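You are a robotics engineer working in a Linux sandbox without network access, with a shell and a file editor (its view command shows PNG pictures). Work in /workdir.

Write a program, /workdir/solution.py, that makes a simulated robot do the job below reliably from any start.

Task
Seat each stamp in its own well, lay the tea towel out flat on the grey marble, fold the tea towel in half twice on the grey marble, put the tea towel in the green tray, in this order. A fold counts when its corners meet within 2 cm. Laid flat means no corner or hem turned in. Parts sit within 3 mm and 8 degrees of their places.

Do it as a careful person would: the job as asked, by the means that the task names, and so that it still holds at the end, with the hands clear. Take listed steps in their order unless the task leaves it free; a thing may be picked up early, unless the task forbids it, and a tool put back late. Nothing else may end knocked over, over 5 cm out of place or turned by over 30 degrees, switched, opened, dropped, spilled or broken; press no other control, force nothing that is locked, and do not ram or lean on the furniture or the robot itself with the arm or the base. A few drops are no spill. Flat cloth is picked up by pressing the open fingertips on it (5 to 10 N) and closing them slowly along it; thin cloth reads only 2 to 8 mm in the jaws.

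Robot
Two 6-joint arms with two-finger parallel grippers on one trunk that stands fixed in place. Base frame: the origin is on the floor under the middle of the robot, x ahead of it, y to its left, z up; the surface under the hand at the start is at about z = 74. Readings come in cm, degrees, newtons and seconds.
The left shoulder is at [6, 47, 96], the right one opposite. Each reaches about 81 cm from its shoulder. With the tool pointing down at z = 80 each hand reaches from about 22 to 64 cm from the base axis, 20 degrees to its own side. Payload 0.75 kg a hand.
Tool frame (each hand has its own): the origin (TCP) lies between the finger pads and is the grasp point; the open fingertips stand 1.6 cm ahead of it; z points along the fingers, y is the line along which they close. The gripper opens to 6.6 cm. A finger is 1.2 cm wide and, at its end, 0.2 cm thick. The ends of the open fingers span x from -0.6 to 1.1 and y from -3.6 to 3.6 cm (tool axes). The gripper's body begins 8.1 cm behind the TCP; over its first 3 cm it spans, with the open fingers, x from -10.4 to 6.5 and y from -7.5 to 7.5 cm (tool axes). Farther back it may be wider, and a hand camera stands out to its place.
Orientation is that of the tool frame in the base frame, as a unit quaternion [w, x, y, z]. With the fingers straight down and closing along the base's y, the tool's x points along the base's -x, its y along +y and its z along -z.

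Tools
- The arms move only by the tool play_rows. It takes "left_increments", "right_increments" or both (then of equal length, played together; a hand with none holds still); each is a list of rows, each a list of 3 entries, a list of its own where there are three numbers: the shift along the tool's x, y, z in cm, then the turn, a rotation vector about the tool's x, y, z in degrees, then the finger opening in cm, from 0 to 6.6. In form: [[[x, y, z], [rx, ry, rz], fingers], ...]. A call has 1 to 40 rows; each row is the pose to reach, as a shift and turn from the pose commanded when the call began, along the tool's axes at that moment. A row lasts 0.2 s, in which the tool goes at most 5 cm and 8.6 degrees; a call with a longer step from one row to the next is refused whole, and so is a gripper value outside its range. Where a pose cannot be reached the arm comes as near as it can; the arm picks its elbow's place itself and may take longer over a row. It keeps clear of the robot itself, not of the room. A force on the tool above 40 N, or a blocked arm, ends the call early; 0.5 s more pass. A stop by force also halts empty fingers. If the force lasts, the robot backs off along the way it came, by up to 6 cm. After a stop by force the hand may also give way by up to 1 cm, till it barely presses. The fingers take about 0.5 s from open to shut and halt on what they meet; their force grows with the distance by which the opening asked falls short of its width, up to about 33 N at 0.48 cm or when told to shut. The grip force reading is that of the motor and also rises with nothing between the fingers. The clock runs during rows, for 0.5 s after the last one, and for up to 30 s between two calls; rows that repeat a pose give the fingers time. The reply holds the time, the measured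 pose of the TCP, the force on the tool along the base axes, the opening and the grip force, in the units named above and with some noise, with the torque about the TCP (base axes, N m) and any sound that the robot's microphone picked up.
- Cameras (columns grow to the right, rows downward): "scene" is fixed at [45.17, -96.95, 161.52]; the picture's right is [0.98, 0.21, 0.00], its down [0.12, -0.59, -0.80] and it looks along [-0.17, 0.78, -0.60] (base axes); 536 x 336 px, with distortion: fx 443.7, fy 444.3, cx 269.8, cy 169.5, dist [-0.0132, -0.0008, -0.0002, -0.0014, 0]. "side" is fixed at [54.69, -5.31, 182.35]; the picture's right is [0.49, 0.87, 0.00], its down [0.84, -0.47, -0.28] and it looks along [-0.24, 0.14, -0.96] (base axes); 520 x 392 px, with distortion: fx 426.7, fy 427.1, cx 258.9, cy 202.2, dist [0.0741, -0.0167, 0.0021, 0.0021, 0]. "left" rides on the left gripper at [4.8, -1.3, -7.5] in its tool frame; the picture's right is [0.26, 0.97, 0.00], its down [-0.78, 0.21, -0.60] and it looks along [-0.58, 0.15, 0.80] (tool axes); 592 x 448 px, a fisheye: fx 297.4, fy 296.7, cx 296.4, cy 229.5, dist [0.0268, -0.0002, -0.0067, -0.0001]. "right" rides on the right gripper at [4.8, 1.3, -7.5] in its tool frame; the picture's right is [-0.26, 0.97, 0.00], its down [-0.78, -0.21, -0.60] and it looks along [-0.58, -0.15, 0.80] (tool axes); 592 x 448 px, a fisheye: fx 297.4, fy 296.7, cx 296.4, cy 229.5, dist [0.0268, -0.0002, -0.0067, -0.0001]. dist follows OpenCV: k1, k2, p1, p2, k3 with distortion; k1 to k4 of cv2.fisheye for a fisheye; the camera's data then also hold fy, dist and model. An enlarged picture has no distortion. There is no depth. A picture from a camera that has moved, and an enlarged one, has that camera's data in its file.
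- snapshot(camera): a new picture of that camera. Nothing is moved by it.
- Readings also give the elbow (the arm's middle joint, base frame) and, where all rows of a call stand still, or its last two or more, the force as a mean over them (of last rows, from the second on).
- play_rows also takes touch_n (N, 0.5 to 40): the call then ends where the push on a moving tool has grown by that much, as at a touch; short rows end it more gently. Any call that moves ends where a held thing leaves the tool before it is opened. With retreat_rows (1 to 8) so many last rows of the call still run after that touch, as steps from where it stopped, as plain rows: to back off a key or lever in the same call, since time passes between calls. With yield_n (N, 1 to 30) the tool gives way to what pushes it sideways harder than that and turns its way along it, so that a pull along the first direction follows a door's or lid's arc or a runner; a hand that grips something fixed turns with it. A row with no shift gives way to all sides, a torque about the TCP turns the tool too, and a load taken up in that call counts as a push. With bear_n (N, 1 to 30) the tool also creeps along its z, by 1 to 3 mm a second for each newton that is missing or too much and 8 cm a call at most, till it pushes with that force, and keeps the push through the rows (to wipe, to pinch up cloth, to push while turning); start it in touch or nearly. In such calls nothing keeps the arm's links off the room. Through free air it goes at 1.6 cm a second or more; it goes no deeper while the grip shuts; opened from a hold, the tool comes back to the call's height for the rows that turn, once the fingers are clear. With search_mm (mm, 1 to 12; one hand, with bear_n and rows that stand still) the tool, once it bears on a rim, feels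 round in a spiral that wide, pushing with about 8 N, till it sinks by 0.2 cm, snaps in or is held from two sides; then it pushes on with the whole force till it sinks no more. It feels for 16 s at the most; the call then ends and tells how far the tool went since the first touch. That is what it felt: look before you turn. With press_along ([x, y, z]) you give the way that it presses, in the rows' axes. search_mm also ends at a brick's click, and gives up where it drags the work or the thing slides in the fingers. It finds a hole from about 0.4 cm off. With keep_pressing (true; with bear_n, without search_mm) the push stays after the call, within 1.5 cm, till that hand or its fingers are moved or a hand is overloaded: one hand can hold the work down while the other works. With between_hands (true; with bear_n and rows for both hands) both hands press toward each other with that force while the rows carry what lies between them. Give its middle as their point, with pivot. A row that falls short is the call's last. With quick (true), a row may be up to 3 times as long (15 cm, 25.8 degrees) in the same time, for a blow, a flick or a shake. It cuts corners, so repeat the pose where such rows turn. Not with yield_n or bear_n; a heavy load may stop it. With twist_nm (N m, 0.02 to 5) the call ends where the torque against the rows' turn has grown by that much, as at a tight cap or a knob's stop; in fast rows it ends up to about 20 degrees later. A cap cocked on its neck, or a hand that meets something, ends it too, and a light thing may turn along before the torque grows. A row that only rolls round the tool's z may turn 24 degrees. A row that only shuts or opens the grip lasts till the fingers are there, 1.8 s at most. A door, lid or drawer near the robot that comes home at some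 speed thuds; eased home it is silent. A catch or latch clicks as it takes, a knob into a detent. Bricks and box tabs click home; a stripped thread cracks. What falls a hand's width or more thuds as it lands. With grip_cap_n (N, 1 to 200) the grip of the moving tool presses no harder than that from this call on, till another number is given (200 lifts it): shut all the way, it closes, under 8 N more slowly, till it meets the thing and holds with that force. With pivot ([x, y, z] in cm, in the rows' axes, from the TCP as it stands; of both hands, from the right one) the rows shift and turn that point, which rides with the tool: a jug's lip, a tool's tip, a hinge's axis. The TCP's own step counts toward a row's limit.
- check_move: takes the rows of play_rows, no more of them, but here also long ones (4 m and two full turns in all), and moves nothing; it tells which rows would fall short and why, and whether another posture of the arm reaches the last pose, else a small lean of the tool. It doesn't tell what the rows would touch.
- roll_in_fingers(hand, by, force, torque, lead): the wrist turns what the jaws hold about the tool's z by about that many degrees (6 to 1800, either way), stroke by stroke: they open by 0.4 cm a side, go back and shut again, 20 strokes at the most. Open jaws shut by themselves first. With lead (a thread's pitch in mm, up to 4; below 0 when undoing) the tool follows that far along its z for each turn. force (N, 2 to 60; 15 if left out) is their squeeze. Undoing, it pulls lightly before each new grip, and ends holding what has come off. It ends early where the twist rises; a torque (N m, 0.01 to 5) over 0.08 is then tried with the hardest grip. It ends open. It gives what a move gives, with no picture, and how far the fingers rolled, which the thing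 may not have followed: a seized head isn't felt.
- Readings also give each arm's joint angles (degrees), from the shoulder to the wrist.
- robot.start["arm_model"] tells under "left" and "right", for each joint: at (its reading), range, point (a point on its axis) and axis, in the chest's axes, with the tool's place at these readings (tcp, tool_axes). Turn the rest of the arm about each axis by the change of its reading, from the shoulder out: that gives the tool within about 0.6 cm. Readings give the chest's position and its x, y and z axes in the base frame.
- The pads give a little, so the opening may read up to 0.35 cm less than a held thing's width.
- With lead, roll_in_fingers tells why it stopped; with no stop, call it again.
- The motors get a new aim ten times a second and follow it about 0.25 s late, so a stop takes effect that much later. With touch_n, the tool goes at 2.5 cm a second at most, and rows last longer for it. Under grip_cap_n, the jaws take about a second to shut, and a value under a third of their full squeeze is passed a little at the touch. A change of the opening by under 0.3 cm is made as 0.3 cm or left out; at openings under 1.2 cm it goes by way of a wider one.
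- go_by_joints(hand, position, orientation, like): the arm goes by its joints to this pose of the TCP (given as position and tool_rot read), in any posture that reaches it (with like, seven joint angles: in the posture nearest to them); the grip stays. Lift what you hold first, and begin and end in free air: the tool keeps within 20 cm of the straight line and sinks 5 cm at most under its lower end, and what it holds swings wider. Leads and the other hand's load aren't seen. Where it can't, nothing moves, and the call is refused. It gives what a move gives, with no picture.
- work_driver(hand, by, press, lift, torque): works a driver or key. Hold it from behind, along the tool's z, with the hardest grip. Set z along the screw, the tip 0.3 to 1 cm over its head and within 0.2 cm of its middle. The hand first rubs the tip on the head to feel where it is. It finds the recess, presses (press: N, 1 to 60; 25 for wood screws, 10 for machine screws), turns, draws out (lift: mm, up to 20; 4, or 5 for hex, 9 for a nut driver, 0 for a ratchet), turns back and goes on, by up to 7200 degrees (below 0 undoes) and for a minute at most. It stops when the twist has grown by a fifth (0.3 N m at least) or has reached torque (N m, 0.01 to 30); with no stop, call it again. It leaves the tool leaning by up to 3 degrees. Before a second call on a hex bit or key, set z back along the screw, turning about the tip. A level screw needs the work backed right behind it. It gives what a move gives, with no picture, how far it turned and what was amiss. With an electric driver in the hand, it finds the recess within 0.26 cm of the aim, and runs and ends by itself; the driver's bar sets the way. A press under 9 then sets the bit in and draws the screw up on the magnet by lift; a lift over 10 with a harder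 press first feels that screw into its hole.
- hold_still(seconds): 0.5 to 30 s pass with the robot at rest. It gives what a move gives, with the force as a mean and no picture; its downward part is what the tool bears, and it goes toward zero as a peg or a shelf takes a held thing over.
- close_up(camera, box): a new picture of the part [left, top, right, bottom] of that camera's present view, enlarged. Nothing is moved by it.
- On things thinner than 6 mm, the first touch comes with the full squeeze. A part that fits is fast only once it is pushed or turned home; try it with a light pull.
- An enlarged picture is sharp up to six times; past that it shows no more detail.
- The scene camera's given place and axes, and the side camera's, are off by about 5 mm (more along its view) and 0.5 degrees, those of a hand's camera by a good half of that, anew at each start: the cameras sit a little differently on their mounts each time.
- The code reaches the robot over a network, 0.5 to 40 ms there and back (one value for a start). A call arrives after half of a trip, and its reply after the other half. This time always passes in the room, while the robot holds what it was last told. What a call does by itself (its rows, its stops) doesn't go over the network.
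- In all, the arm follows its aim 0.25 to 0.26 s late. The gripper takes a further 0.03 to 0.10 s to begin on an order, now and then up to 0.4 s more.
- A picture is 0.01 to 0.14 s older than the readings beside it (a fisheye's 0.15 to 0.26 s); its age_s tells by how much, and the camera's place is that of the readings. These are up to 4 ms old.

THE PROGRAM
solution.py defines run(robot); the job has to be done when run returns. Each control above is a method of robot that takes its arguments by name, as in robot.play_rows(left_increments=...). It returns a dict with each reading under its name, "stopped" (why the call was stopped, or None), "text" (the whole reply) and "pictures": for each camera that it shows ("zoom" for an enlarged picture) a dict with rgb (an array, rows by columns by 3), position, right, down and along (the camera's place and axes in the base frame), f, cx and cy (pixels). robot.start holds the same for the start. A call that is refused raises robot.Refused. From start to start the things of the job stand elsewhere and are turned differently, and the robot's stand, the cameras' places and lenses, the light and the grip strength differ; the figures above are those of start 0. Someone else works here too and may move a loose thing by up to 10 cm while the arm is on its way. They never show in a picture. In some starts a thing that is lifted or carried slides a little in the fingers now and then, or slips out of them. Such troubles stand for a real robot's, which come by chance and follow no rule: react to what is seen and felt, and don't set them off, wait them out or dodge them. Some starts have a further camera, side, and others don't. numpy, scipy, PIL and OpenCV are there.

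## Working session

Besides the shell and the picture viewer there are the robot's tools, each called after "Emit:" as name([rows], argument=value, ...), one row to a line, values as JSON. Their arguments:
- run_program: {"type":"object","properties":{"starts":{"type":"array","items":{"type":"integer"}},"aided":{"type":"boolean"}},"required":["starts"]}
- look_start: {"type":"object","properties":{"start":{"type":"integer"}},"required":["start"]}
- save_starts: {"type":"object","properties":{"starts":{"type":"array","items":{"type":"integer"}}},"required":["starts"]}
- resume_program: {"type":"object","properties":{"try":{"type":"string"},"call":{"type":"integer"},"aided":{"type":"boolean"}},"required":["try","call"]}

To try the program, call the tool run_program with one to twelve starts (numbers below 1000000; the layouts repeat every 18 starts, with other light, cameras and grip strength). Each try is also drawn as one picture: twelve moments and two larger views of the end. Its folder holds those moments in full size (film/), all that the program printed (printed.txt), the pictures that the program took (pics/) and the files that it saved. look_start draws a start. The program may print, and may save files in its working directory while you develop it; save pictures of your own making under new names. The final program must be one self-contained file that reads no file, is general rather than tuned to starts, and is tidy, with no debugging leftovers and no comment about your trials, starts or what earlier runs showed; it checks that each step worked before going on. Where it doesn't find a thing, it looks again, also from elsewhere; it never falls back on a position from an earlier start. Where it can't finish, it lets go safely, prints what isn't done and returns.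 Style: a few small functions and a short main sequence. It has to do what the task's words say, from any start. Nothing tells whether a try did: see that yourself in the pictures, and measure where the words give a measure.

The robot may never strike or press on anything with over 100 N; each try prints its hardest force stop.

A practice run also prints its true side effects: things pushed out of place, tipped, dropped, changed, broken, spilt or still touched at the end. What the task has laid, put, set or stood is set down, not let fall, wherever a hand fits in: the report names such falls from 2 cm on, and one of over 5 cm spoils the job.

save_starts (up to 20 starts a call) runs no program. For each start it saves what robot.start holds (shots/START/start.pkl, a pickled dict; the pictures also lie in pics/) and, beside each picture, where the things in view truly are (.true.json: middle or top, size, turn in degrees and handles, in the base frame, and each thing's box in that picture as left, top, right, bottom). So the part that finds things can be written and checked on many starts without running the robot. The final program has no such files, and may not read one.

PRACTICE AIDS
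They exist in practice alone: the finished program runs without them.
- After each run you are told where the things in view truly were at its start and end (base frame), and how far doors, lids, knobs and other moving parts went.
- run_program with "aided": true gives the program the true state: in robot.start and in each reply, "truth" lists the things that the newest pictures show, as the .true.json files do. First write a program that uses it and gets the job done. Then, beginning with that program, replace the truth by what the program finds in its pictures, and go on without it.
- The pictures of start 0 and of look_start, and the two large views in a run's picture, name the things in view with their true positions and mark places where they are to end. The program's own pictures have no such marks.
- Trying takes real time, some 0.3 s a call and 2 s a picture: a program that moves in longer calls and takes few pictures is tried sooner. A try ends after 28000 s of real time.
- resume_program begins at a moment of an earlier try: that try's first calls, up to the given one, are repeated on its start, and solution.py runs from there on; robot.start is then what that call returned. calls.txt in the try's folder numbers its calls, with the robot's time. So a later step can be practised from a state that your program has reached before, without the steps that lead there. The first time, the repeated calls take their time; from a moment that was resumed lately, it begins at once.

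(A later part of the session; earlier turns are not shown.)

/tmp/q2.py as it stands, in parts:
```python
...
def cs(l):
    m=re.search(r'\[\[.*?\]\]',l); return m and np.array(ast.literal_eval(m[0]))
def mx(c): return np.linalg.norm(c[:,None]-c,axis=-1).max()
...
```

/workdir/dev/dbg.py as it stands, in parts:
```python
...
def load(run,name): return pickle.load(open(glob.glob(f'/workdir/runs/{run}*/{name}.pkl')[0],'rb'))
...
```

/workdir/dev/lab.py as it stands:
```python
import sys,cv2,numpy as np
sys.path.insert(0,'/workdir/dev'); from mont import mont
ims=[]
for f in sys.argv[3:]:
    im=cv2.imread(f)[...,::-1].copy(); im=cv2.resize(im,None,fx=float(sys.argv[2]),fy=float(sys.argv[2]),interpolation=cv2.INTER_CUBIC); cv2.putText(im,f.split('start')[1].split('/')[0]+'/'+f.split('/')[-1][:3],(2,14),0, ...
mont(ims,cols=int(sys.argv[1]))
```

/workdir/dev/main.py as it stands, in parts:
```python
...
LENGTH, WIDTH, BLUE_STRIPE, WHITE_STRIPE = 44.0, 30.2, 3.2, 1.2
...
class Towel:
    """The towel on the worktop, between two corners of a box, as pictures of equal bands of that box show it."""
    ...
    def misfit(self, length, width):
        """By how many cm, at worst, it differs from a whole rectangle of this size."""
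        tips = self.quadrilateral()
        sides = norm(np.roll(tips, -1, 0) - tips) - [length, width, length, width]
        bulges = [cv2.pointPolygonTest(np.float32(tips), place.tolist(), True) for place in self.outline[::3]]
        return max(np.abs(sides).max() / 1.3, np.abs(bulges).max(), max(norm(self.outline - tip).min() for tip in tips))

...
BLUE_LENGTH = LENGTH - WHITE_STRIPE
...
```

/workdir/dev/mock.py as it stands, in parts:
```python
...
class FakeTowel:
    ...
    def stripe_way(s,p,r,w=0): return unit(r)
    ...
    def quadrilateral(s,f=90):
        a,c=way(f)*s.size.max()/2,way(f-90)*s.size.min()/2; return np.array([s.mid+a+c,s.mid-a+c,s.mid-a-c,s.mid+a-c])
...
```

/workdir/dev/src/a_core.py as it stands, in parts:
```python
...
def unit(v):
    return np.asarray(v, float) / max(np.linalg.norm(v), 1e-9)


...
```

View /tmp/a.png

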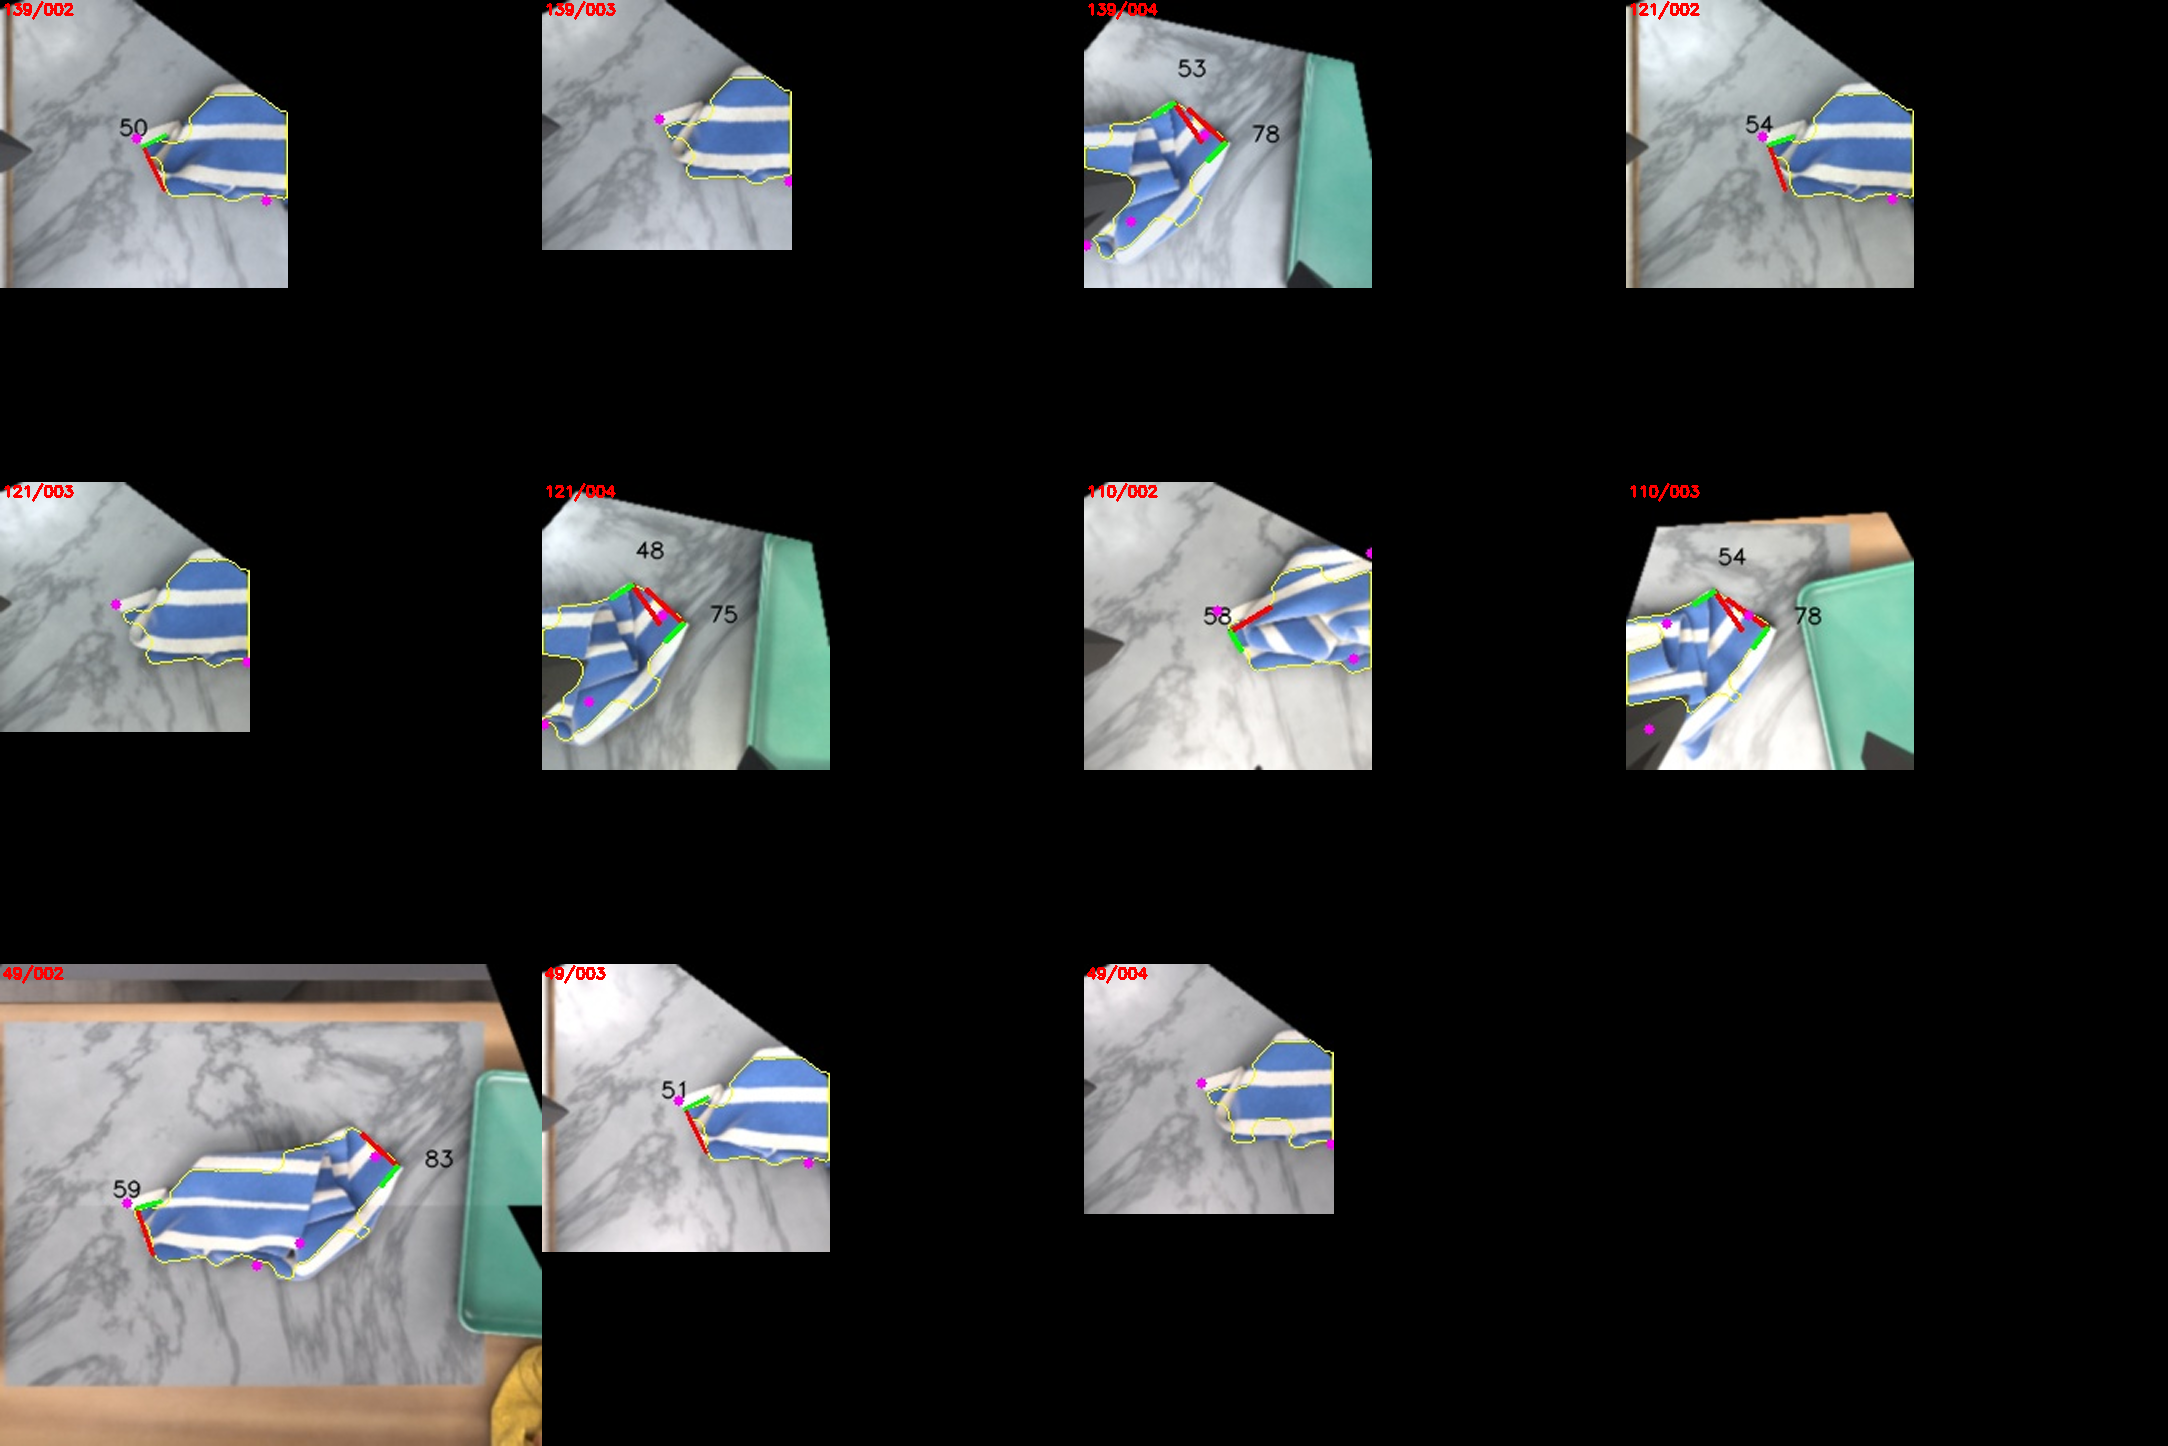

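```bash
cd /workdir && cat dev/src/a_core.py
```

```text
"""Seat the biscuit stamps, then spread, fold and put away the tea towel.

Lengths are in cm, angles in degrees, and places in the robot's base frame.
"""
import itertools
from collections import namedtuple

import cv2
import numpy as np
from scipy import ndimage
from scipy.optimize import least_squares, minimize
from scipy.spatial.transform import Rotation as Rot

TABLE = 74.0
HANDS = ("left", "right")
OTHER = {"left": "right", "right": "left"}
SIGN = {"left": -1, "right": 1}
SHOULDER = {"left": np.array([6.0, 47, 96]), "right": np.array([6.0, -47, 96])}
UPPER_ARM, FOREARM, HAND, CRANK = 30.58, 30.0, 19.97, 11.25
LIMITS = np.array([[-175, 175], [-104, 70], [CRANK + 26, 178], [-175, 175], [-105, 126], [-175, 175]])
FINGERTIP = 1.65
OPEN = 6.6


class Trouble(Exception):
    """A step did not work out."""


# ---------------------------------------------------------------- geometry

def vec(*values):
    return np.array(values, float)


def unit(v):
    return np.asarray(v, float) / max(np.linalg.norm(v), 1e-9)


def norm(v):
    return np.linalg.norm(v, axis=-1)


def wrap(angle, period=360):
    return (angle + period / 2) % period - period / 2


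def bearing(v):
    return np.degrees(np.arctan2(v[1], v[0]))


def way(angle):
    return vec(np.cos(np.radians(angle)), np.sin(np.radians(angle)))


def at(point, z):
    return vec(point[0], point[1], z)


def rz(angle):
    return Rot.from_rotvec([0, 0, np.radians(angle)])


def ry(angle):
    return Rot.from_rotvec([0, np.radians(angle), 0])


def tool(yaw, lean=0, toward=None):
    """Fingers down with the camera looking along yaw, then tipped by lean to point toward a bearing."""
    toward = yaw if toward is None else toward
    return rz(toward) * ry(-lean) * rz(yaw - toward) * ry(180)


def heading(hand, point):
    return bearing(np.asarray(point)[:2] - SHOULDER[hand][:2])


def forward(hand, q):
    """Pose of the tool for six joint angles."""
    s = SIGN[hand]
    base = rz(s * q[0])
    fore = base * ry(q[1] + q[2])
    turn = fore * rz(s * q[3]) * ry(q[4]) * rz(s * q[5])
    elbow = SHOULDER[hand] + (base * ry(q[1] + CRANK)).apply([0, 0, UPPER_ARM])
    return elbow + fore.apply([0, 0, FOREARM]) + turn.apply([0, 0, HAND]), turn


def inverse(hand, point, turn, near=None):
    """Joint angles for a pose of the tool, with the wrist as near to a given posture as it can be."""
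    s = SIGN[hand]
    wrist = point - turn.apply([0, 0, HAND]) - SHOULDER[hand]
    span, swing = norm(wrist), bearing(wrist)
    tip = np.degrees(np.arctan2(norm(wrist[:2]), wrist[2]))
    inner, outer = (np.degrees(np.arccos(np.clip((a * a + span * span - b * b) / (2 * a * span), -1, 1)))
                    for a, b in ((UPPER_ARM, FOREARM), (FOREARM, UPPER_ARM)))
    rest = (rz(swing) * ry(tip + outer)).inv() * turn
    along = rest.apply([0, 0, 1])
    roll, bend = bearing(along), np.degrees(np.arccos(np.clip(along[2], -1, 1)))
    postures = []
    for r, b in ((roll, bend), (wrap(roll + 180), -bend)):
        spin = bearing(((rz(r) * ry(b)).inv() * rest).apply([1, 0, 0]))
        postures.append(vec(s * swing, tip - inner - CRANK, inner + outer + CRANK, s * r, b, s * spin))
    return min(postures, key=lambda q: abs(q[3]) if near is None else np.abs(q - near)[3:].sum())


def room(hand, point, turn):
    """How many degrees the tightest joint has left at this pose."""
    q = inverse(hand, point, turn)
    return min((q - LIMITS[:, 0]).min(), (LIMITS[:, 1] - q).min())


def upright(hand, point, yaw=None, least=0, toward=None):
    """The most upright turn of the tool with which the hand reaches the point; it leans from the shoulder unless told otherwise."""
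    toward = heading(hand, point) if toward is None else toward
    turns = [tool(toward if yaw is None else yaw, lean, toward) for lean in np.arange(least, 120, 2)]
    return next((turn for turn in turns if room(hand, point, turn) >= 5), turns[0])


def droop(q, sense):
    """How far short of their commands friction and weight leave joints that last moved in this sense."""
    levers = np.sin(np.radians([q[1] + CRANK, q[1] + q[2], q[1] + q[2] + q[4]]))
    rising = vec(-0.16, 0.7 * levers[0] - 0.2, -0.15, -0.06, -0.15, -0.22)
    falling = vec(0.16, 0.25 + levers @ [1.65, 1.2, 0.3], 0.75, 0.06, 0.3, 0.22)
    return (rising + falling + sense * (rising - falling)) / 2


# ---------------------------------------------------------------- the robot

class Arms:
    """The robot, driven by the true poses of its tools rather than by the motors' readings."""

    def __init__(self, robot):
        self.robot, self.read = robot, dict(robot.start)
        self.error = {h: np.zeros(12) for h in HANDS}
        self.grip = {h: OPEN for h in HANDS}
        self.sense = {h: np.zeros(6) for h in HANDS}
        self.sent, self.aim, self.moving = {}, {}, False
        for hand in HANDS:
            self.forget_aim(hand)

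    def motor_pose(self, hand):
        w, x, y, z = self.read[hand + "_tool_rot"]
        return vec(*self.read[hand + "_position"]), Rot.from_quat([x, y, z, w])

    def motor_joints(self, hand):
        return inverse(hand, *self.motor_pose(hand), np.delete(self.read[hand + "_joint angles"], 2))

    def joints(self, hand):
        return self.motor_joints(hand) + self.error[hand][:6]

    def pose(self, hand):
        return forward(hand, self.joints(hand))

    def goal(self, hand):
        return forward(hand, self.aim[hand])

    def gap(self, hand):
        return self.read[hand + "_finger_gap"]

    def forget_aim(self, hand):
        """The robot has dropped its command for the place where the hand now is."""
        self.sent[hand], self.aim[hand] = self.motor_joints(hand), self.joints(hand)

    def recover_aim(self, hand):
        """Tell the robot's present command from where the hand hangs after a move through free air."""
        self.aim[hand] = self.joints(hand)
        self.sent[hand] = self.motor_joints(hand) - droop(self.aim[hand], self.sense[hand])

    def call(self, control, **arguments):
        reply = getattr(self.robot, control)(**arguments)
        self.read.update(reply)
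        self.moving = control != "hold_still"
        return reply

    def wait(self, seconds=0.5):
        self.call("hold_still", seconds=seconds)

    def command(self, hand, q, before):
        """Motor angles that bring the joints from before to q."""
        change = q - before
        self.sense[hand] = np.where(np.abs(change) > 0.02, np.sign(change), self.sense[hand])
        return q - self.error[hand][:6] - droop(q, self.sense[hand])

    def send(self, rows, **options):
        """Play rows of motor angles and opening. False if the robot stopped early."""
        table = {h: np.vstack([np.r_[self.sent[h], self.grip[h]], rows[h]]) for h in rows}
        parts, pace = 1, 3 if options.get("quick") else 1
        for hand, t in table.items():
            poses = [forward(hand, q) for q in t]
            steps = [max(norm(b[0] - a[0]) / 4.4, np.degrees((a[1].inv() * b[1]).magnitude()) / 7.6) for a, b in zip(poses, poses[1:])]
            parts = np.maximum(parts, np.maximum(steps, np.abs(np.diff(t, axis=0)).max(1) / 15) / pace)
        ticks = np.r_[0, np.cumsum(np.ceil(parts))]
        for first in np.arange(0, ticks[-1], 40):
            now = np.arange(first + 1, min(first + 40, ticks[-1]) + 1)
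            increments = {}
            for hand, t in table.items():
                origin, axes = forward(hand, self.sent[hand])
                increments[hand + "_increments"] = played = []
                for row in np.transpose([np.interp(now, ticks, column) for column in t.T]):
                    point, turn = forward(hand, row)
                    played.append([axes.inv().apply(point - origin).tolist(),
                                   np.degrees((axes.inv() * turn).as_rotvec()).tolist(), float(np.clip(row[6], 0, OPEN))])
                self.sent[hand], self.grip[hand] = row[:6], row[6]
            reply = self.call("play_rows", **increments, **options)
            cut = bool(reply["stopped"]) or "out of reach" in reply["text"]
            if cut or "bear_n" in options:
                for hand in rows:
                    self.forget_aim(hand)
            if cut:
                return False
        return True

    def follow(self, paths, step=2.5, **options):
        """Take the hands together along straight lines through (point, turn, opening); None keeps a value."""
        last = {h: (*self.goal(h), self.grip[h]) for h in paths}
        rows = {h: [] for h in paths}
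        for stage in zip(*paths.values()):
            ends = {h: [old if new is None else new for new, old in zip(stop, last[h])] for h, stop in zip(paths, stage)}
            swings = {h: (last[h][1].inv() * ends[h][1]).as_rotvec() for h in paths}
            count = int(np.ceil(max(max(norm(ends[h][0] - last[h][0]) / step, np.degrees(norm(swings[h])) / max(7, 1.6 * step), 0.5)
                                    for h in paths)))
            for hand, share in itertools.product(paths, np.arange(1, count + 1) / count):
                (p0, turn, g0), (p1, _, g1) = last[hand], ends[hand]
                q = inverse(hand, p0 + share * (p1 - p0), turn * Rot.from_rotvec(share * swings[hand]), self.aim[hand])
                rows[hand].append(np.r_[self.command(hand, q, self.aim[hand]), g0 + share * (g1 - g0)])
                self.aim[hand] = q
            last = ends
        return self.send(rows, **options)

    def move(self, hand, point=None, turn=None, grip=None, **options):
        return self.follow({hand: [(point, turn, grip)]}, **options)

    def shift(self, hand, by, **options):
        return self.move(hand, self.goal(hand)[0] + by, **options)

    def fingers(self, hand, *openings, **options):
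        return self.send({hand: [np.r_[self.sent[hand], g] for g in openings]}, **options)

    def jump(self, hand, point, turn):
        """Go through free air by the joints, which also changes the arm's posture where needed."""
        q = inverse(hand, point, turn)
        motors = self.command(hand, q, self.joints(hand))
        position, axes = forward(hand, motors)
        try:
            reply = self.call("go_by_joints", hand=hand, position=position.tolist(),
                              orientation=np.roll(axes.as_quat(), 1).tolist(), like=np.insert(motors, 2, 0).tolist())
        except self.robot.Refused:
            return self.move(hand, point, turn)
        self.sent[hand], self.aim[hand] = motors, q
        if reply["stopped"]:
            self.forget_aim(hand)
        return not reply["stopped"]

    def sink(self, hand, point, give=0.55):
        """Go down to a point in stages. False if the hand is held up on the way."""
        start = self.goal(hand)[0]
        stages = max(1, int(np.ceil(norm(point - start) / 1.8)))
        for share in np.arange(1, stages + 1) / stages:
            if not self.move(hand, start + share * (point - start), step=0.7) or self.pose(hand)[0][2] > self.goal(hand)[0][2] + give:
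                return False
        return True

    def lower_onto(self, hand, point, turn, within=0.05, tries=3):
        """Come down to a point from just above it, anew and corrected until the hand is really there."""
        aim, back = point, at(0.6 * way(heading(hand, point) + 135), 1.6)
        for _ in range(tries):
            if not self.follow({hand: [(aim + back, turn, None), (aim + back / 3, None, None), (aim, None, None)]}, step=0.9):
                return False
            miss = point - self.pose(hand)[0]
            if norm(miss * [1, 1, 0.2]) < within:
                break
            aim = aim + 0.8 * miss
        return True

    def park(self, hand):
        point = vec(26, -58 * SIGN[hand], 104)
        self.jump(hand, point, upright(hand, point))

    def look(self, hand, around=None):
        """A picture from a hand's camera, with its true place; enlarged to the given points, if any."""
        if self.moving:
            self.wait()
        if around is None:
            picture = self.robot.snapshot(camera=hand)["pictures"][hand]
        else:
            spots = project(self.camera(hand), around)
            size = vec(*self.robot.start["pictures"][hand]["rgb"].shape[1::-1])
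            box = np.r_[np.clip(spots.min(0), 0, size - 40), np.clip(spots.max(0), 40, size)]
            picture = self.robot.close_up(camera=hand, box=box.tolist())["pictures"]["zoom"]
        return corrected(dict(picture, rgb=brightened(picture["rgb"])), hand, self.motor_joints(hand), self.error[hand])

    def camera(self, hand):
        """Where the hand's camera now is, without taking a picture."""
        first = Arms(self.robot).motor_pose(hand)
        picture = carried(self.robot.start["pictures"][hand], first, self.motor_pose(hand))
        return corrected(picture, hand, self.motor_joints(hand), self.error[hand])


# ---------------------------------------------------------------- cameras

def brightened(rgb):
    """The picture as it is, or smoothed and scaled up if the camera gave it far too little light."""
    level = np.percentile(rgb, 75)
    return rgb if level > 70 else np.uint8(np.minimum(cv2.GaussianBlur(np.float32(rgb), (0, 0), 1) * 160 / max(level, 1), 255))


def carried(camera, old, new):
    """The camera after the frame that it rides on has gone from one pose to another."""
    turn = new[1] * old[1].inv()
    axes = {name: turn.apply(vec(*camera[name])) for name in ("right", "down", "along")}
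    return dict(camera, position=new[0] + turn.apply(camera["position"] - old[0]), **axes)


def corrected(camera, hand, q, error):
    """A hand camera's true place, given the errors of the six joints and of its mount."""
    point, turn = forward(hand, q + error[:6])
    true = point + turn.apply(error[6:9]), turn * Rot.from_rotvec(np.radians(error[9:]))
    return carried(camera, forward(hand, q), true)


def project(camera, points):
    """Pixels at which points show."""
    offset = np.asarray(points, float) - camera["position"]
    x, y, z = (offset @ camera[name] for name in ("right", "down", "along"))
    k = camera.get("dist")
    if camera.get("model") == "fisheye":
        r = np.hypot(x, y) + 1e-9
        t = np.minimum(np.arctan2(r, z), 1.4)
        bent = t * np.polyval([*k[::-1], 1], t * t) / r
        u, v = x * bent, y * bent
    else:
        u, v = x / np.maximum(z, 1e-3), y / np.maximum(z, 1e-3)
        if k is not None:
            r2 = np.minimum(u * u + v * v, 1)
            g = np.polyval([k[4], k[1], k[0], 1], r2)
            u, v = u * g + 2 * k[2] * u * v + k[3] * (r2 + 2 * u * u), v * g + k[2] * (r2 + 2 * v * v) + 2 * k[3] * u * v
    return np.stack([camera["f"] * u + camera["cx"], camera.get("fy", camera["f"]) * v + camera["cy"]], -1)


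def grid(low, high, z, scale):
    """Points of a level plane: rows run along x and columns along y, scale to the cm."""
    x, y = np.meshgrid(np.arange(low[0], high[0], 1 / scale), np.arange(low[1], high[1], 1 / scale), indexing="ij")
    return np.dstack([x, y, np.full_like(x, z)])


def redraw(camera, points):
    """The colours that the picture shows at a grid of points; black outside of it."""
    spots = project(camera, points).astype(np.float32)
    return cv2.remap(np.asarray(camera["rgb"]), spots[..., 0], spots[..., 1], cv2.INTER_LINEAR)


def blueness(rgb):
    return np.log((rgb[..., 2] + 8.0) / (rgb[..., 0] + 8.0))


# ---------------------------------------------------------------- calibration

CALIBRATION_VIEWS = [(32, 4, 93, 0, 0), (42, 10, 94, 85, 0), (50, 5, 96, 0, 30),
                     (44, 9, 90, -85, 10), (36, 12, 101, 40, 0), (46, 0, 92, -40, 20)]


def table_marks(picture):
    """Distinct spots in the grain of the worktop: their places and their looks."""
    centre = picture["position"]
    points = grid(centre - 30, centre + 30, TABLE, 8)
    rgb = redraw(picture, points)
    grey = np.log(rgb.mean(2, dtype=np.float32) + 10)
    grain = np.uint8(np.clip(128 + 700 * (cv2.GaussianBlur(grey, (0, 0), 1) - cv2.GaussianBlur(grey, (0, 0), 10)), 0, 255))
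    plain = (rgb.min(2) > 40) & (np.abs(blueness(rgb)) < 0.7) & (norm((points - centre)[..., :2]) < 1.7 * (centre[2] - TABLE))
    sift = cv2.SIFT_create(1500, contrastThreshold=0.015)
    found = sift.detect(grain, cv2.erode(np.uint8(plain), np.ones((13, 13))))
    marks, looks = sift.compute(grain, [cv2.KeyPoint(*spot, size, 0, 0, octave)
                                        for spot, size, octave in {(m.pt, m.size, m.octave) for m in found}])
    return points[0, 0] + np.reshape([[m.pt[1] / 8, m.pt[0] / 8, 0] for m in marks], (-1, 3)), looks


def same_marks(first, second):
    """Places of the marks that two pictures share."""
    (here, a), (there, b) = first, second
    if min(len(here), len(there)) < 5:
        return here[:0], there[:0]
    unlike = (a * a).sum(1)[:, None] + (b * b).sum(1) - 2 * a @ b.T
    unlike[norm(here[:, None] - there) > 7] = 1e9
    best, two = unlike.argmin(1), np.partition(unlike, 1, axis=1)
    sure = (two[:, 0] < 0.55 * two[:, 1]) & (two[:, 1] < 1e9) & (unlike.argmin(0)[best] == np.arange(len(best)))
    return here[sure], there[best[sure]]


def fit_errors(views):
    """Joint and mount errors of both arms that make all views agree, and how many marks then do."""
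    pairs = [(i, j, *same_marks(views[i][3], views[j][3])) for i, j in itertools.combinations(range(len(views)), 2)]
    spread = np.tile([1.5, 1, 1, 4, 2, 4] + [0.3] * 6, 2)

    def misses(errors):
        seen = [(picture, corrected(picture, hand, q, errors.reshape(2, 12)[HANDS.index(hand)])) for hand, q, picture, _ in views]
        turns = [np.linalg.solve(*([c["right"], c["down"], c["along"]] for c in pair)) for pair in seen]

        def on_table(i, marks):
            rays, eye = (marks - seen[i][0]["position"]) @ turns[i], seen[i][1]["position"]
            return eye[:2] + rays[:, :2] * (TABLE - eye[2]) / rays[:, 2:]
        return np.vstack([on_table(i, a) - on_table(j, b) for i, j, a, b in pairs])

    errors = np.zeros(24)
    for tolerance in (3, 1.5, 0.7, 0.3, 0.15, 0.1, 0.1):
        trust = 1 / np.sqrt(1 + (norm(misses(errors)) / tolerance) ** 2)[:, None]
        errors = least_squares(lambda e: np.r_[(trust * misses(e)).ravel(), 0.3 * e / spread], errors, max_nfev=3).x
    return errors.reshape(2, 12), int((norm(misses(errors)) < 0.25).sum())


def calibrate(arms):
    """Learn how the tools truly stand, from views of the worktop in varied postures."""
    views = []
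    arms.park("right")
    for extra in (0, 8):
        for hand in HANDS:
            for x, y, z, spin, lean in CALIBRATION_VIEWS:
                point = vec(x, -SIGN[hand] * (y + extra) + 8, z + extra / 2)
                arms.jump(hand, point, upright(hand, point, heading(hand, point) + spin, lean))
                picture = arms.look(hand)
                views.append((hand, arms.motor_joints(hand), picture, table_marks(picture)))
            arms.park(hand)
        errors, agreeing = fit_errors(views)
        if agreeing > 300:
            arms.error = dict(zip(HANDS, errors))
            for hand in HANDS:
                arms.aim[hand] = arms.joints(hand)
            return [corrected(picture, hand, q, arms.error[hand]) for hand, q, picture, _ in views]
    raise Trouble("the hand cameras could not be calibrated")
```

```bash
cd /workdir && cat dev/src/c_stamps.py; cat dev/build.py dev/ed.py; cat dev/mock.py | head -70
```

```text
def colour_spots(picture):
    """Name and place of each patch that has a stamp's colour and about its size."""
    eye = picture["position"]
    points = grid(eye - 35, eye + 35, RIM, 5)
    label = tints(redraw(picture, points))
    spots = []
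    for index, name in enumerate(STAMPS):
        parts, count = ndimage.label(ndimage.binary_opening(label == index, np.ones((3, 3))))
        for part in range(1, count + 1):
            patch = points[parts == part]
            if 2.5 < len(patch) / 25 < 30 and np.ptp(patch, axis=0).max() < 9 and norm(patch.mean(0) - eye) < 1.7 * (eye[2] - RIM):
                spots.append((name, patch.mean(0)))
    return spots


def holder_among(spots):
    """The pose of the holder that puts most wells at spots of their colours; None unless five are."""
    best, most = None, 4.0
    for (one, here), (two, there) in itertools.combinations(spots, 2):
        if one != two:
            turn = bearing(there - here) - bearing(np.subtract(STAMPS[two][2], STAMPS[one][2]))
            holder = np.r_[here - rz(turn).apply(at(STAMPS[one][2], 0)), wrap(turn), 0, 0]
            score = sum(max(0, 1 - (norm(place - well_place(holder, name)) / 2) ** 2) for name, place in spots)
            if score > most:
                best, most = holder, score
    return best


def around(point, reach, height=STAMP_HEIGHT):
    return point[:3] + list(itertools.product((-reach, reach), (-reach, reach), (0, height)))


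# ---------------------------------------------------------------- seating the stamps

STAMP_HAND = "right"
GRASP_HEIGHT = 3.3
CARRY_HEIGHT = WELL_FLOOR + STAMP_HEIGHT + 0.9


def view_from_above(arms, hand, point, height, spin=0, near=None):
    """A picture in which the point shows clear of the fingers; enlarged to what is near it, if that is given."""
    yaw = heading(hand, point) + spin
    place = at(point[:2] + 1.5 * way(yaw), height)
    turn = upright(hand, place, yaw)
    if norm(arms.goal(hand)[0] - place) > 25:
        arms.jump(hand, place, turn)
    else:
        arms.follow({hand: [(at(arms.goal(hand)[0], max(arms.goal(hand)[0][2], 84)), None, None), (place, turn, None)]})
    return arms.look(hand, near)


def measure_holder(arms, holder, empty):
    """Pose of the holder from a close look at its empty wells; None if it is not about there."""
    picture = view_from_above(arms, STAMP_HAND, holder, 93, 0, around(holder, 10, 0))
    for _ in range(3):
        holder, fit = see_wells(picture, holder, empty, (2, 2, 0.02, 10, 0.01, 0.01))
    return holder if fit > 0.5 else None


def find_holder(arms, empty, last=None):
    """Pose of the holder: where it last was, or else sought along the worktop."""
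    holder = None if last is None else measure_holder(arms, last, empty)
    for y in (-22, -8, -36, 6):
        if holder is None:
            rough = holder_among(colour_spots(view_from_above(arms, STAMP_HAND, vec(43, y), 99, 60)))
            holder = None if rough is None else measure_holder(arms, rough, empty)
    if holder is None:
        raise Trouble("the stamp holder was not found")
    return holder


def loose_stamps(arms, holder, wanted):
    """Rough places of the stamps on and about the board, from as many views as it takes to see the wanted one."""
    board, places = holder[:3] - [13, 0, 0], {}
    for offset, spin in (((0, 0), 0), ((0, -7), 60), ((4, 10), -30), ((12, 0), 0), ((0, -14), 0), ((-3, 16), 0)):
        spots = colour_spots(view_from_above(arms, STAMP_HAND, board[:2] + offset, 99, spin))
        for name, place in sorted(spots, key=lambda spot: norm(spot[1] - board)):
            if norm(place - well_place(holder, name)) > 2.5 and np.abs(place - board).max() < 21:
                places.setdefault(name, place)
        if wanted in places:
            break
    return places


def measure_stamp(arms, name, place):
    """Pose of a standing stamp from a close look."""
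    for _ in range(2):
        guess = vec(*place[:2], BOARD, 0, 0, 0)
        picture = view_from_above(arms, STAMP_HAND, place, 85.5, 0, around(guess, 4))
        place, fit = see_stamp(picture, name, guess, (3, 3, 1, 30, 1, 1), any_turn=True)
        if fit > 0.5 and norm((place - guess)[:2]) < 1.5:
            if abs(place[2] - BOARD) < 0.45 and norm(place[4:]) < 4:
                place = see_stamp(picture, name, vec(*place[:2], BOARD, place[3], 0, 0), (1, 1, 0.01, 10, 0.01, 0.01))[0]
            return place
        if fit < 0.3:
            break
    raise Trouble(f"the {name} stamp was not seen standing where it was expected")


def grasp_turn(name, stamp, holder):
    """How to take the stamp so that the hand also reaches the well with the stamp lined up."""
    well, period = well_place(holder, name), STAMPS[name][1]
    twist = wrap(holder[3] - stamp[3], period)
    twists = (0, 30, -30) if period == 1 else (twist, twist - np.sign(twist) * period)
    for lean, spin, twist in itertools.product((0, 10, 15, 20, 25, 30), (0, 25, -25, 50, -50), twists):
        placing = tool(heading(STAMP_HAND, well) + spin, lean)
        taking = rz(-twist) * placing
        poses = [(at(place, z), turn) for place, turn in ((stamp, taking), (well, placing)) for z in (78, 85)]
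        if all(room(STAMP_HAND, *pose) > 6 and inverse(STAMP_HAND, *pose)[4] > 15 for pose in poses):
            return taking, twist
    raise Trouble(f"the {name} stamp is out of reach")


def take_stamp(arms, name, stamp, turn):
    """Grip the knob and lift the stamp clear of the others; gives the tool's pose at the grip."""
    hand, knob = STAMP_HAND, stamp[:3] + [0, 0, GRASP_HEIGHT]
    arms.follow({hand: [(knob + [0, 0, 5], turn, 3.8), (knob + [0, 0, 3.2], None, None)]})
    if not arms.sink(hand, knob):
        raise Trouble(f"the fingers met something over the {name} stamp")
    arms.fingers(hand, 3.0, 2.4, 0, 0)
    grasp = arms.pose(hand)
    if abs(arms.gap(hand) - 2 * KNOB) > 0.5 or not arms.move(hand, at(knob, CARRY_HEIGHT + GRASP_HEIGHT), step=1.5):
        raise Trouble(f"the {name} stamp did not stay in the fingers")
    return grasp


def ridden(pose, old, new):
    """Pose of a thing after the tool that holds it has gone from one pose to another."""
    turn = new[1] * old[1].inv()
    whole = turn * Rot.from_rotvec(np.radians([pose[4], pose[5], 0])) * rz(pose[3])
    up = whole.apply([0, 0, 1])
    tilt = np.arccos(np.clip(up[2], -1, 1)) * unit([-up[1], up[0], 0])
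    spin = bearing((Rot.from_rotvec(-tilt) * whole).apply([1, 0, 0]))
    return np.r_[new[0] + turn.apply(pose[:3] - old[0]), spin, np.degrees(tilt[:2])]


def tool_for(pose, held, point, spin):
    """Pose of the tool that stands a thing, seen at a pose with the tool at held, upright at a point."""
    turn = rz(spin) * Rot.from_rotvec(-np.radians([pose[4], pose[5], 0]))
    return point + turn.apply(held[0] - pose[:3]), turn * held[1]


def inspect_held(arms, name, stamp, held, twist, well):
    """Carry the stamp to where it hides its well from the camera, and see how it sits in the fingers."""
    hand = STAMP_HAND
    point, turn = tool_for(stamp, held, at(well, CARRY_HEIGHT), twist)
    sight = carried(arms.camera(hand), arms.pose(hand), (point, turn))["position"] - at(well, CARRY_HEIGHT)
    point = point + at(sight, 0) * (CARRY_HEIGHT - WELL_FLOOR) / sight[2]
    arms.follow({hand: [(at(arms.goal(hand)[0], point[2]), None, None), (point, turn, None)]}, step=2)
    arms.wait()
    guess, held = ridden(stamp, held, arms.pose(hand)), arms.pose(hand)
    if arms.gap(hand) < KNOB:
        raise Trouble(f"the {name} stamp slipped out of the fingers")
    return (*see_stamp(arms.look(hand, around(guess, 3.2)), name, guess, (1, 1, 0.2, 10, 0.5, 0.5), fingers=held), held)


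def press_home(arms, seat, turn):
    """Lower the held stamp until the tool is at seat. False if it meets something above that."""
    hand, hover = STAMP_HAND, seat + [0, 0, RIM - WELL_FLOOR + 0.35]
    arms.move(hand, seat + [0, 0, 4.5], turn)
    if arms.sink(hand, hover) and arms.lower_onto(hand, hover, turn):
        arms.shift(hand, seat - hover - [0, 0, 0.25], step=0.3)
    return arms.pose(hand)[0][2] < seat[2] + 0.45 and arms.gap(hand) > KNOB


def let_go_stamp(arms):
    arms.fingers(STAMP_HAND, 2.4, 3.2, 3.2)
    arms.shift(STAMP_HAND, vec(0, 0, 5), step=1.5)
    arms.fingers(STAMP_HAND, OPEN)


def seat_stamp(arms, name, stamp, holder, spare):
    """Put a stamp into its well; if it will not go in, stand it at the spare place."""
    hand, well = STAMP_HAND, well_place(holder, name)
    turn, twist = grasp_turn(name, stamp, holder)
    taken = held = take_stamp(arms, name, stamp, turn)
    for _ in range(2):
        stamp, fit, held = inspect_held(arms, name, stamp, held, twist, well)
        twist = wrap(holder[3] - stamp[3], STAMPS[name][1])
        if fit > 0.5 and press_home(arms, *tool_for(stamp, held, at(well, WELL_FLOOR), twist)):
            return let_go_stamp(arms)
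    point = at(spare, BOARD + GRASP_HEIGHT)
    arms.follow({hand: [(at(arms.goal(hand)[0], held[0][2]), None, None), (at(point, held[0][2]), taken[1], None),
                        (point + [0, 0, 3], None, None)]})
    arms.sink(hand, point - [0, 0, 0.3])
    raise Trouble(f"the {name} stamp did not go into its well")


def is_seated(arms, name, holder):
    guess = np.r_[at(well_place(holder, name), WELL_FLOOR), holder[3:]]
    picture = view_from_above(arms, STAMP_HAND, guess, 86, 0, around(guess, 3.5))
    stamp, fit = see_stamp(picture, name, guess, (1, 1, 1, 10, 1, 1), sunk=True)
    return fit > 0.5 and norm((stamp - guess)[:2]) < 0.45 and stamp[2] < WELL_FLOOR + 0.5 and norm(stamp[4:]) < 6


def seat_stamps(arms):
    """Seat every stamp; gives the names of those that are not."""
    todo, places, first, holder = list(STAMPS), {}, {}, None
    for name in list(STAMPS) * 4:
        if name not in todo:
            continue
        holder = find_holder(arms, todo, holder)
        try:
            if name not in places:
                places = {**places, **loose_stamps(arms, holder, name)}
            stamp = measure_stamp(arms, name, places.pop(name, well_place(holder, name)))
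            seat_stamp(arms, name, stamp, holder, first.setdefault(name, stamp))
            if is_seated(arms, name, holder):
                todo.remove(name)
        except Trouble as trouble:
            print(f"{trouble}; looking again")
            let_go_stamp(arms)
            holder = None
    return todo
import glob
open('/workdir/dev/main.py','w').write('\n\n'.join(open(f).read() for f in sorted(glob.glob('/workdir/dev/src/*.py'))))
def sub(f,a,b):
    s=open(f).read(); assert s.count(a)==1,(f,a,s.count(a)); open(f,'w').write(s.replace(a,b))
def between(f,a,b,new):
    s=open(f).read(); i=s.index(a); j=s.index(b,i) if b else len(s); open(f,'w').write(s[:i]+new+s[j:])
A,B,C,D,E,F,G=['dev/src/'+n+'.py' for n in('a_core','b_stampsee','c_stamps','d_clothsee','e_cloth','f_fold','g_run')]
"""kinematic dry run of the cloth motions"""
import sys; sys.path.insert(0,'/workdir/dev')
import main,pickle
from main import *
np.set_printoptions(precision=1,suppress=True,linewidth=200)
def keepout(h,p):
    z=p[2]
    need=np.interp(z,[76,80,83,86],[25.3,24.2,22.6,12])
    if h=='left' and p[1]>=36: need=max(need,np.interp(z,[80,86,89,95],[27,22,20,12]))
    return need-p[0]
class Mock(Arms):
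    def __init__(s):
        s.grip={h:OPEN for h in HANDS}; s.aim={}; s.sent={}; s.error={h:np.zeros(12) for h in HANDS}; s.sense={h:np.zeros(6) for h in HANDS}; s.read={}; s.moving=False; s.rows=0
        for h in HANDS: p=vec(26,-58*SIGN[h],104); s.aim[h]=s.sent[h]=inverse(h,p,upright(h,p))
    def joints(s,h): return s.aim[h]
    def motor_pose(s,h): return forward(h,s.sent[h])
    def gap(s,h): return max(s.grip[h],0.3)
    def command(s,h,q,b): return q
    def forget_aim(s,h): pass
    def recover_aim(s,h): pass
    def wait(s,*a): pass
    def check(s,rows):
        who=[f.f_code.co_name for f in (sys._getframe(k) for k in range(2,6) if k<len(__import__('inspect').stack())) if f.f_code.co_name not in('follow','carry','move','shift','<module>','<genexpr>')][:2]
        for h,R in rows.items():
            Q=np.vstack([s.sent[h],np.array(R)[:,:6]]); rm=np.minimum(Q-LIMITS[:,0],LIMITS[:,1]-Q); P=[forward(h,q) for q in Q]
            k,j=np.unravel_index(rm.argmin(),rm.shape)
            if rm.min()<2: print('   LIMIT',who,h,'joint',j+1,round(rm.min(),1),P[k][0])
            ko=[keepout(h,p) for p,_ in P]
            if max(ko)>0: print('   KEEPOUT',who,h,round(max(ko),1),P[np.argmax(ko)][0])
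            if len(R)>1 and np.abs(np.diff(Q,axis=0)).max()>40: k=np.abs(np.diff(Q,axis=0)).max(1).argmax(); print('   FLIP',who,h,Q[k],Q[k+1],P[k][0])
            o=OTHER[h]; PO=[forward(o,q) for q in np.array(rows[o])[:,:6]] if o in rows else [forward(o,s.sent[o])]*len(R)
            d=min(norm((p-R_.apply([0,0,10]))-(po-Ro.apply([0,0,10]))) for (p,R_),(po,Ro) in zip(P[1:],PO))
            if d<19 and h=='left': print('   NEAR',who,round(d,1))
            lean=max(np.degrees(np.arccos(min(1,-R_.apply([0,0,1])[2]))) for _,R_ in P)
            if lean>78: print('   lean',who,h,round(lean))
    def send(s,rows,**k):
        s.check(rows); s.rows+=max(map(len,rows.values()))
        for h in rows: s.sent[h],s.grip[h]=rows[h][-1][:6],rows[h][-1][6]
        return True
    def jump(s,h,p,R):
        q=inverse(h,p,R); s.sent[h]=q; s.check({h:[np.r_[q,0]]}); s.aim[h]=q; return True
    def look(s,*a): return None
def site_for(yc,turn=0):
    s=Site.__new__(Site); s.marble=vec(41,yc); s.tray=vec(40,yc+32.5); s.tray_turn=turn; s.edge=20; s.low=yc-25; s.middle=yc-1.7; return s
class FakeTowel:
    def __init__(s,mid,size,ang=0,cs=()): s.mid,s.size,s.ang,s.cs=mid,vec(*size),ang,cs; s.places=s.outline=box(mid,s.size/2)[:,:2]
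    def corners(s): return list(s.cs)
    def inner(s): return s.places
    def frame(s,f=90): return s.mid,s.size,way(f),way(f-90)
    def white_hem(s,c): return 1
    def hem_end(s): return 1
    def white_stripe(s,p,a): return p
    def stripe_way(s,p,r,w=0): return unit(r)
    def end_of(s,p,o): return p+o*(np.max((s.places-p)@o))
    def quadrilateral(s,f=90):
        a,c=way(f)*s.size.max()/2,way(f-90)*s.size.min()/2; return np.array([s.mid+a+c,s.mid-a+c,s.mid-a-c,s.mid+a-c])
def C(p,ang,sense): return Corner(0.9,vec(*p),way(ang),way(ang+90*sense),sense)
NEXT=[]
def take_corner(arms,site,hand,near,reach,suits=lambda c:True,grip=long_hem_grip,senses=0):
    c=NEXT.pop(0)
    if c is None: view_from_above(arms,hand,near,89+reach/2); return None
    view_from_above(arms,hand,near,89+reach/2); g=reach_for(site,hand,*grip(c,3.4))
    if not g or not suits(c): print('   NOGRIP',hand,c.place,bool(g),near); NEXT.insert(0,c); return None
    pick_up(arms,hand,*g,3.4); return c
main.take_corner=take_corner
main.overlook=lambda a,h,pts,yaw=0:a.jump(h,at(pts.mean(0)-[12,0,0],105),upright(h,at(pts.mean(0)-[12,0,0],105),15*SIGN[h]+yaw))
def take_tip(a,s,near):
    view_from_above(a,'right',near,95); p=vec(32,near[1]+1); pick_up(a,'right',*reach_for(s,'right',p,heading('right',p)),3.4,0.3)
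main.take_tip=take_tip
def take_fold(a,s,t,h,n):
```

```bash
cd /workdir && grep -H "note:" runs/083_start*/log.txt | cut -c6-190; cat > /tmp/q3.py <<'E'
exec(open('/tmp/q2.py').read().split("for r in sorted")[0])
for r in sorted(glob.glob('runs/0[78][0-9]_start*')):
    if r[5:8]<'077': continue
    fs=sorted(glob.glob(r+'/dbg/*.jpg')); i=[k for k,f in enumerate(fs) if 'close_view' in f or 'see_folded' in f]
    if not i: continue
    for f in [f for f in fs[:i[0]] if 'survey' in f][::-1]:
        d=pickle.load(open(f.split('_survey')[0]+'.pkl','rb')); T=Towel(d['pic'],d['low'],d['high'],d['height'])
        if T.misfit(BLUE_LENGTH,WIDTH)<1.8 and d['pic'] and (d['high']-d['low'])[1]<58: break
    else: continue
    f=np.array(d['towel']['own_corners']); face=np.sign(np.cross(f[1,:2]-f[0,:2],f[2,:2]-f[1,:2]))
    A,B,C,D=T.quadrilateral(); a=unit(A-B+D-C); st2=T.stripe_way(T.places.mean(0),[1,0],44)
    half=[l for l in open(r+'/log.txt') if '] see_folded' in l and cs(l) is not None and mx(cs(l))>20]
    if not half: continue
    c=cs(half[0]); hem=np.sign(f[0,1]-f[1,1]); w=c[0,:2]-c[3,:2]+c[1,:2]-c[2,:2]; rw=abs(w[0])>abs(w[1]); top=[0,3] if hem>0 else [1,2]; bot=[1,2] if hem>0 else [0,3]
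    w=unit(w); w*=np.sign(w[0] if rw else w[1])
    print(f"{np.degrees(np.arcsin(a@st2)):+.1f}",r[5:],f"f{face:+.0f} s {((c[bot]-c[top])[:,:2]@w).mean():+.2f}")
E
python3 -W ignore /tmp/q3.py | sort -g | tr '\n' ';'; python3 dev/lab.py 4 1 runs/083_start{124,129,135,136}/dbg/*survey.jpg
```

```text
083_start124/log.txt:   note: 235.8 play_rows ["right hand out of reach, approached as far as the arm can: row 3 (row 3: the arm would meet the robot's body; short by 0.8 cm and 0.0 deg
083_start124/log.txt:   note: 296.9 play_rows ['left hand out of reach, approached as far as the arm can: row 23 (row 23: the arm would meet the other arm; short by 1.4 cm and 1.0 degre
083_start129/log.txt:   note: 232.5 play_rows ["right hand out of reach, approached as far as the arm can: row 3 (row 3: the arm would meet the robot's body; short by 0.4 cm and 0.0 deg
083_start129/log.txt:   note: 285.4 play_rows ['left hand out of reach, approached as far as the arm can: row 23 (row 23: the arm would meet the other arm; short by 0.6 cm and 0.0 degre
083_start130/log.txt:   note: 272.9 play_rows ['left hand out of reach, approached as far as the arm can: row 24 (row 24: the arm would meet the other arm; short by 2.0 cm and 1.0 degre
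083_start131/log.txt:   note: 293.7 play_rows ['left hand out of reach, approached as far as the arm can: row 24 (row 24: the arm would meet the other arm; short by 2.7 cm and 1.0 degre
083_start132/log.txt:   note: 301.4 play_rows ['left hand out of reach, approached as far as the arm can: row 23 (row 23: the arm would meet the other arm; short by 0.9 cm and 0.0 degre
083_start133/log.txt:   note: 255.7 play_rows ['right hand out of reach, approached as far as the arm can: row 3 (row 3: joint 2 at its end (1 is at the shoulder); short by 0.0 cm and 0
083_start133/log.txt:   note: 295.8 play_rows ['left hand out of reach, approached as far as the arm can: row 23 (row 23: the arm would meet the other arm; short by 1.2 cm and 0.0 degre
083_start135/log.txt:   note: 286.3 go_by_joints ['the left forearm leant on something, up to 5 N']
083_start135/log.txt:   note: 287.4 go_by_joints ['the left forearm leant on something, up to 6 N']
083_start136/log.txt:   note: 331.0 play_rows ['right hand out of reach, approached as far as the arm can: row 3 (row 3: joint 2 at its end (1 is at the shoulder); short by 0.0 cm and 0
083_start138/log.txt:   note: 278.6 play_rows ['left hand out of reach, approached as far as the arm can: row 24 (row 24: the arm would meet the other arm; short by 2.4 cm and 1.0 degre
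-2.7 080_start114 f+1 s +0.45;-2.5 080_start118 f+1 s +0.11;-2.3 080_start111 f+1 s -0.88;-2.3 080_start112 f+1 s +1.08;-2.2 079_start92 f+1 s +0.37;-2.2 082_start123 f+1 s +0.61;-2.1 079_start48 f+1 s +1.15;-2.1 083_start124 f+1 s +0.29;-2.1 083_start135 f+1 s -0.10;-2.0 077_start89 f+1 s -0.48;-2.0 079_start91 f+1 s +3.10;-2.0 082_start114 f+1 s +0.35;-2.0 083_start131 f+1 s +0.40;-2.0 083_start132 f+1 s +0.35;-2.0 083_start137 f+1 s +0.19;-1.9 077_start75 f+1 s +0.45;-1.9 079_start46 f+1 s +0.25;-1.9 082_start134 f+1 s +0.45;-1.8 077_start78 f+1 s -0.02;-1.7 079_start93 f+1 s +0.45;-1.7 079_start95 f+1 s +0.50;-1.7 082_start119 f+1 s +0.40;-1.6 077_start86 f+1 s -0.56;-1.6 080_start119 f+1 s +0.20;-1.6 082_start117 f+1 s +0.35;-1.5 080_start109 f+1 s +0.60;-1.5 082_start115 f+1 s -0.78;-1.5 083_start130 f+1 s +0.65;-1.5 083_start138 f+1 s +0.25;-1.4 077_start76 f+1 s +0.15;-1.4 079_start97 f+1 s +0.15;-1.4 083_start129 f+1 s -0.00;-1.3 080_start117 f+1 s +0.35;-1.3 082_start120 f+1 s +0.10;-1.1 083_start133 f+1 s +0.15;-0.9 082_start122 f+1 s +0.35;-0.8 082_start46 f-1 s -4.13;-0.7 079_start51 f-1 s -0.49;-0.4 077_start82 f-1 s -2.06;-0.2 079_start49 f-1 s -0.70;+0.1 077_start81 f-1 s -1.71;+0.2 080_start115 f-1 s -2.06;+0.2 083_start125 f-1 s -0.89;+0.4 082_start113 f-1 s -1.75;+0.4 083_start136 f-1 s -2.25;
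```

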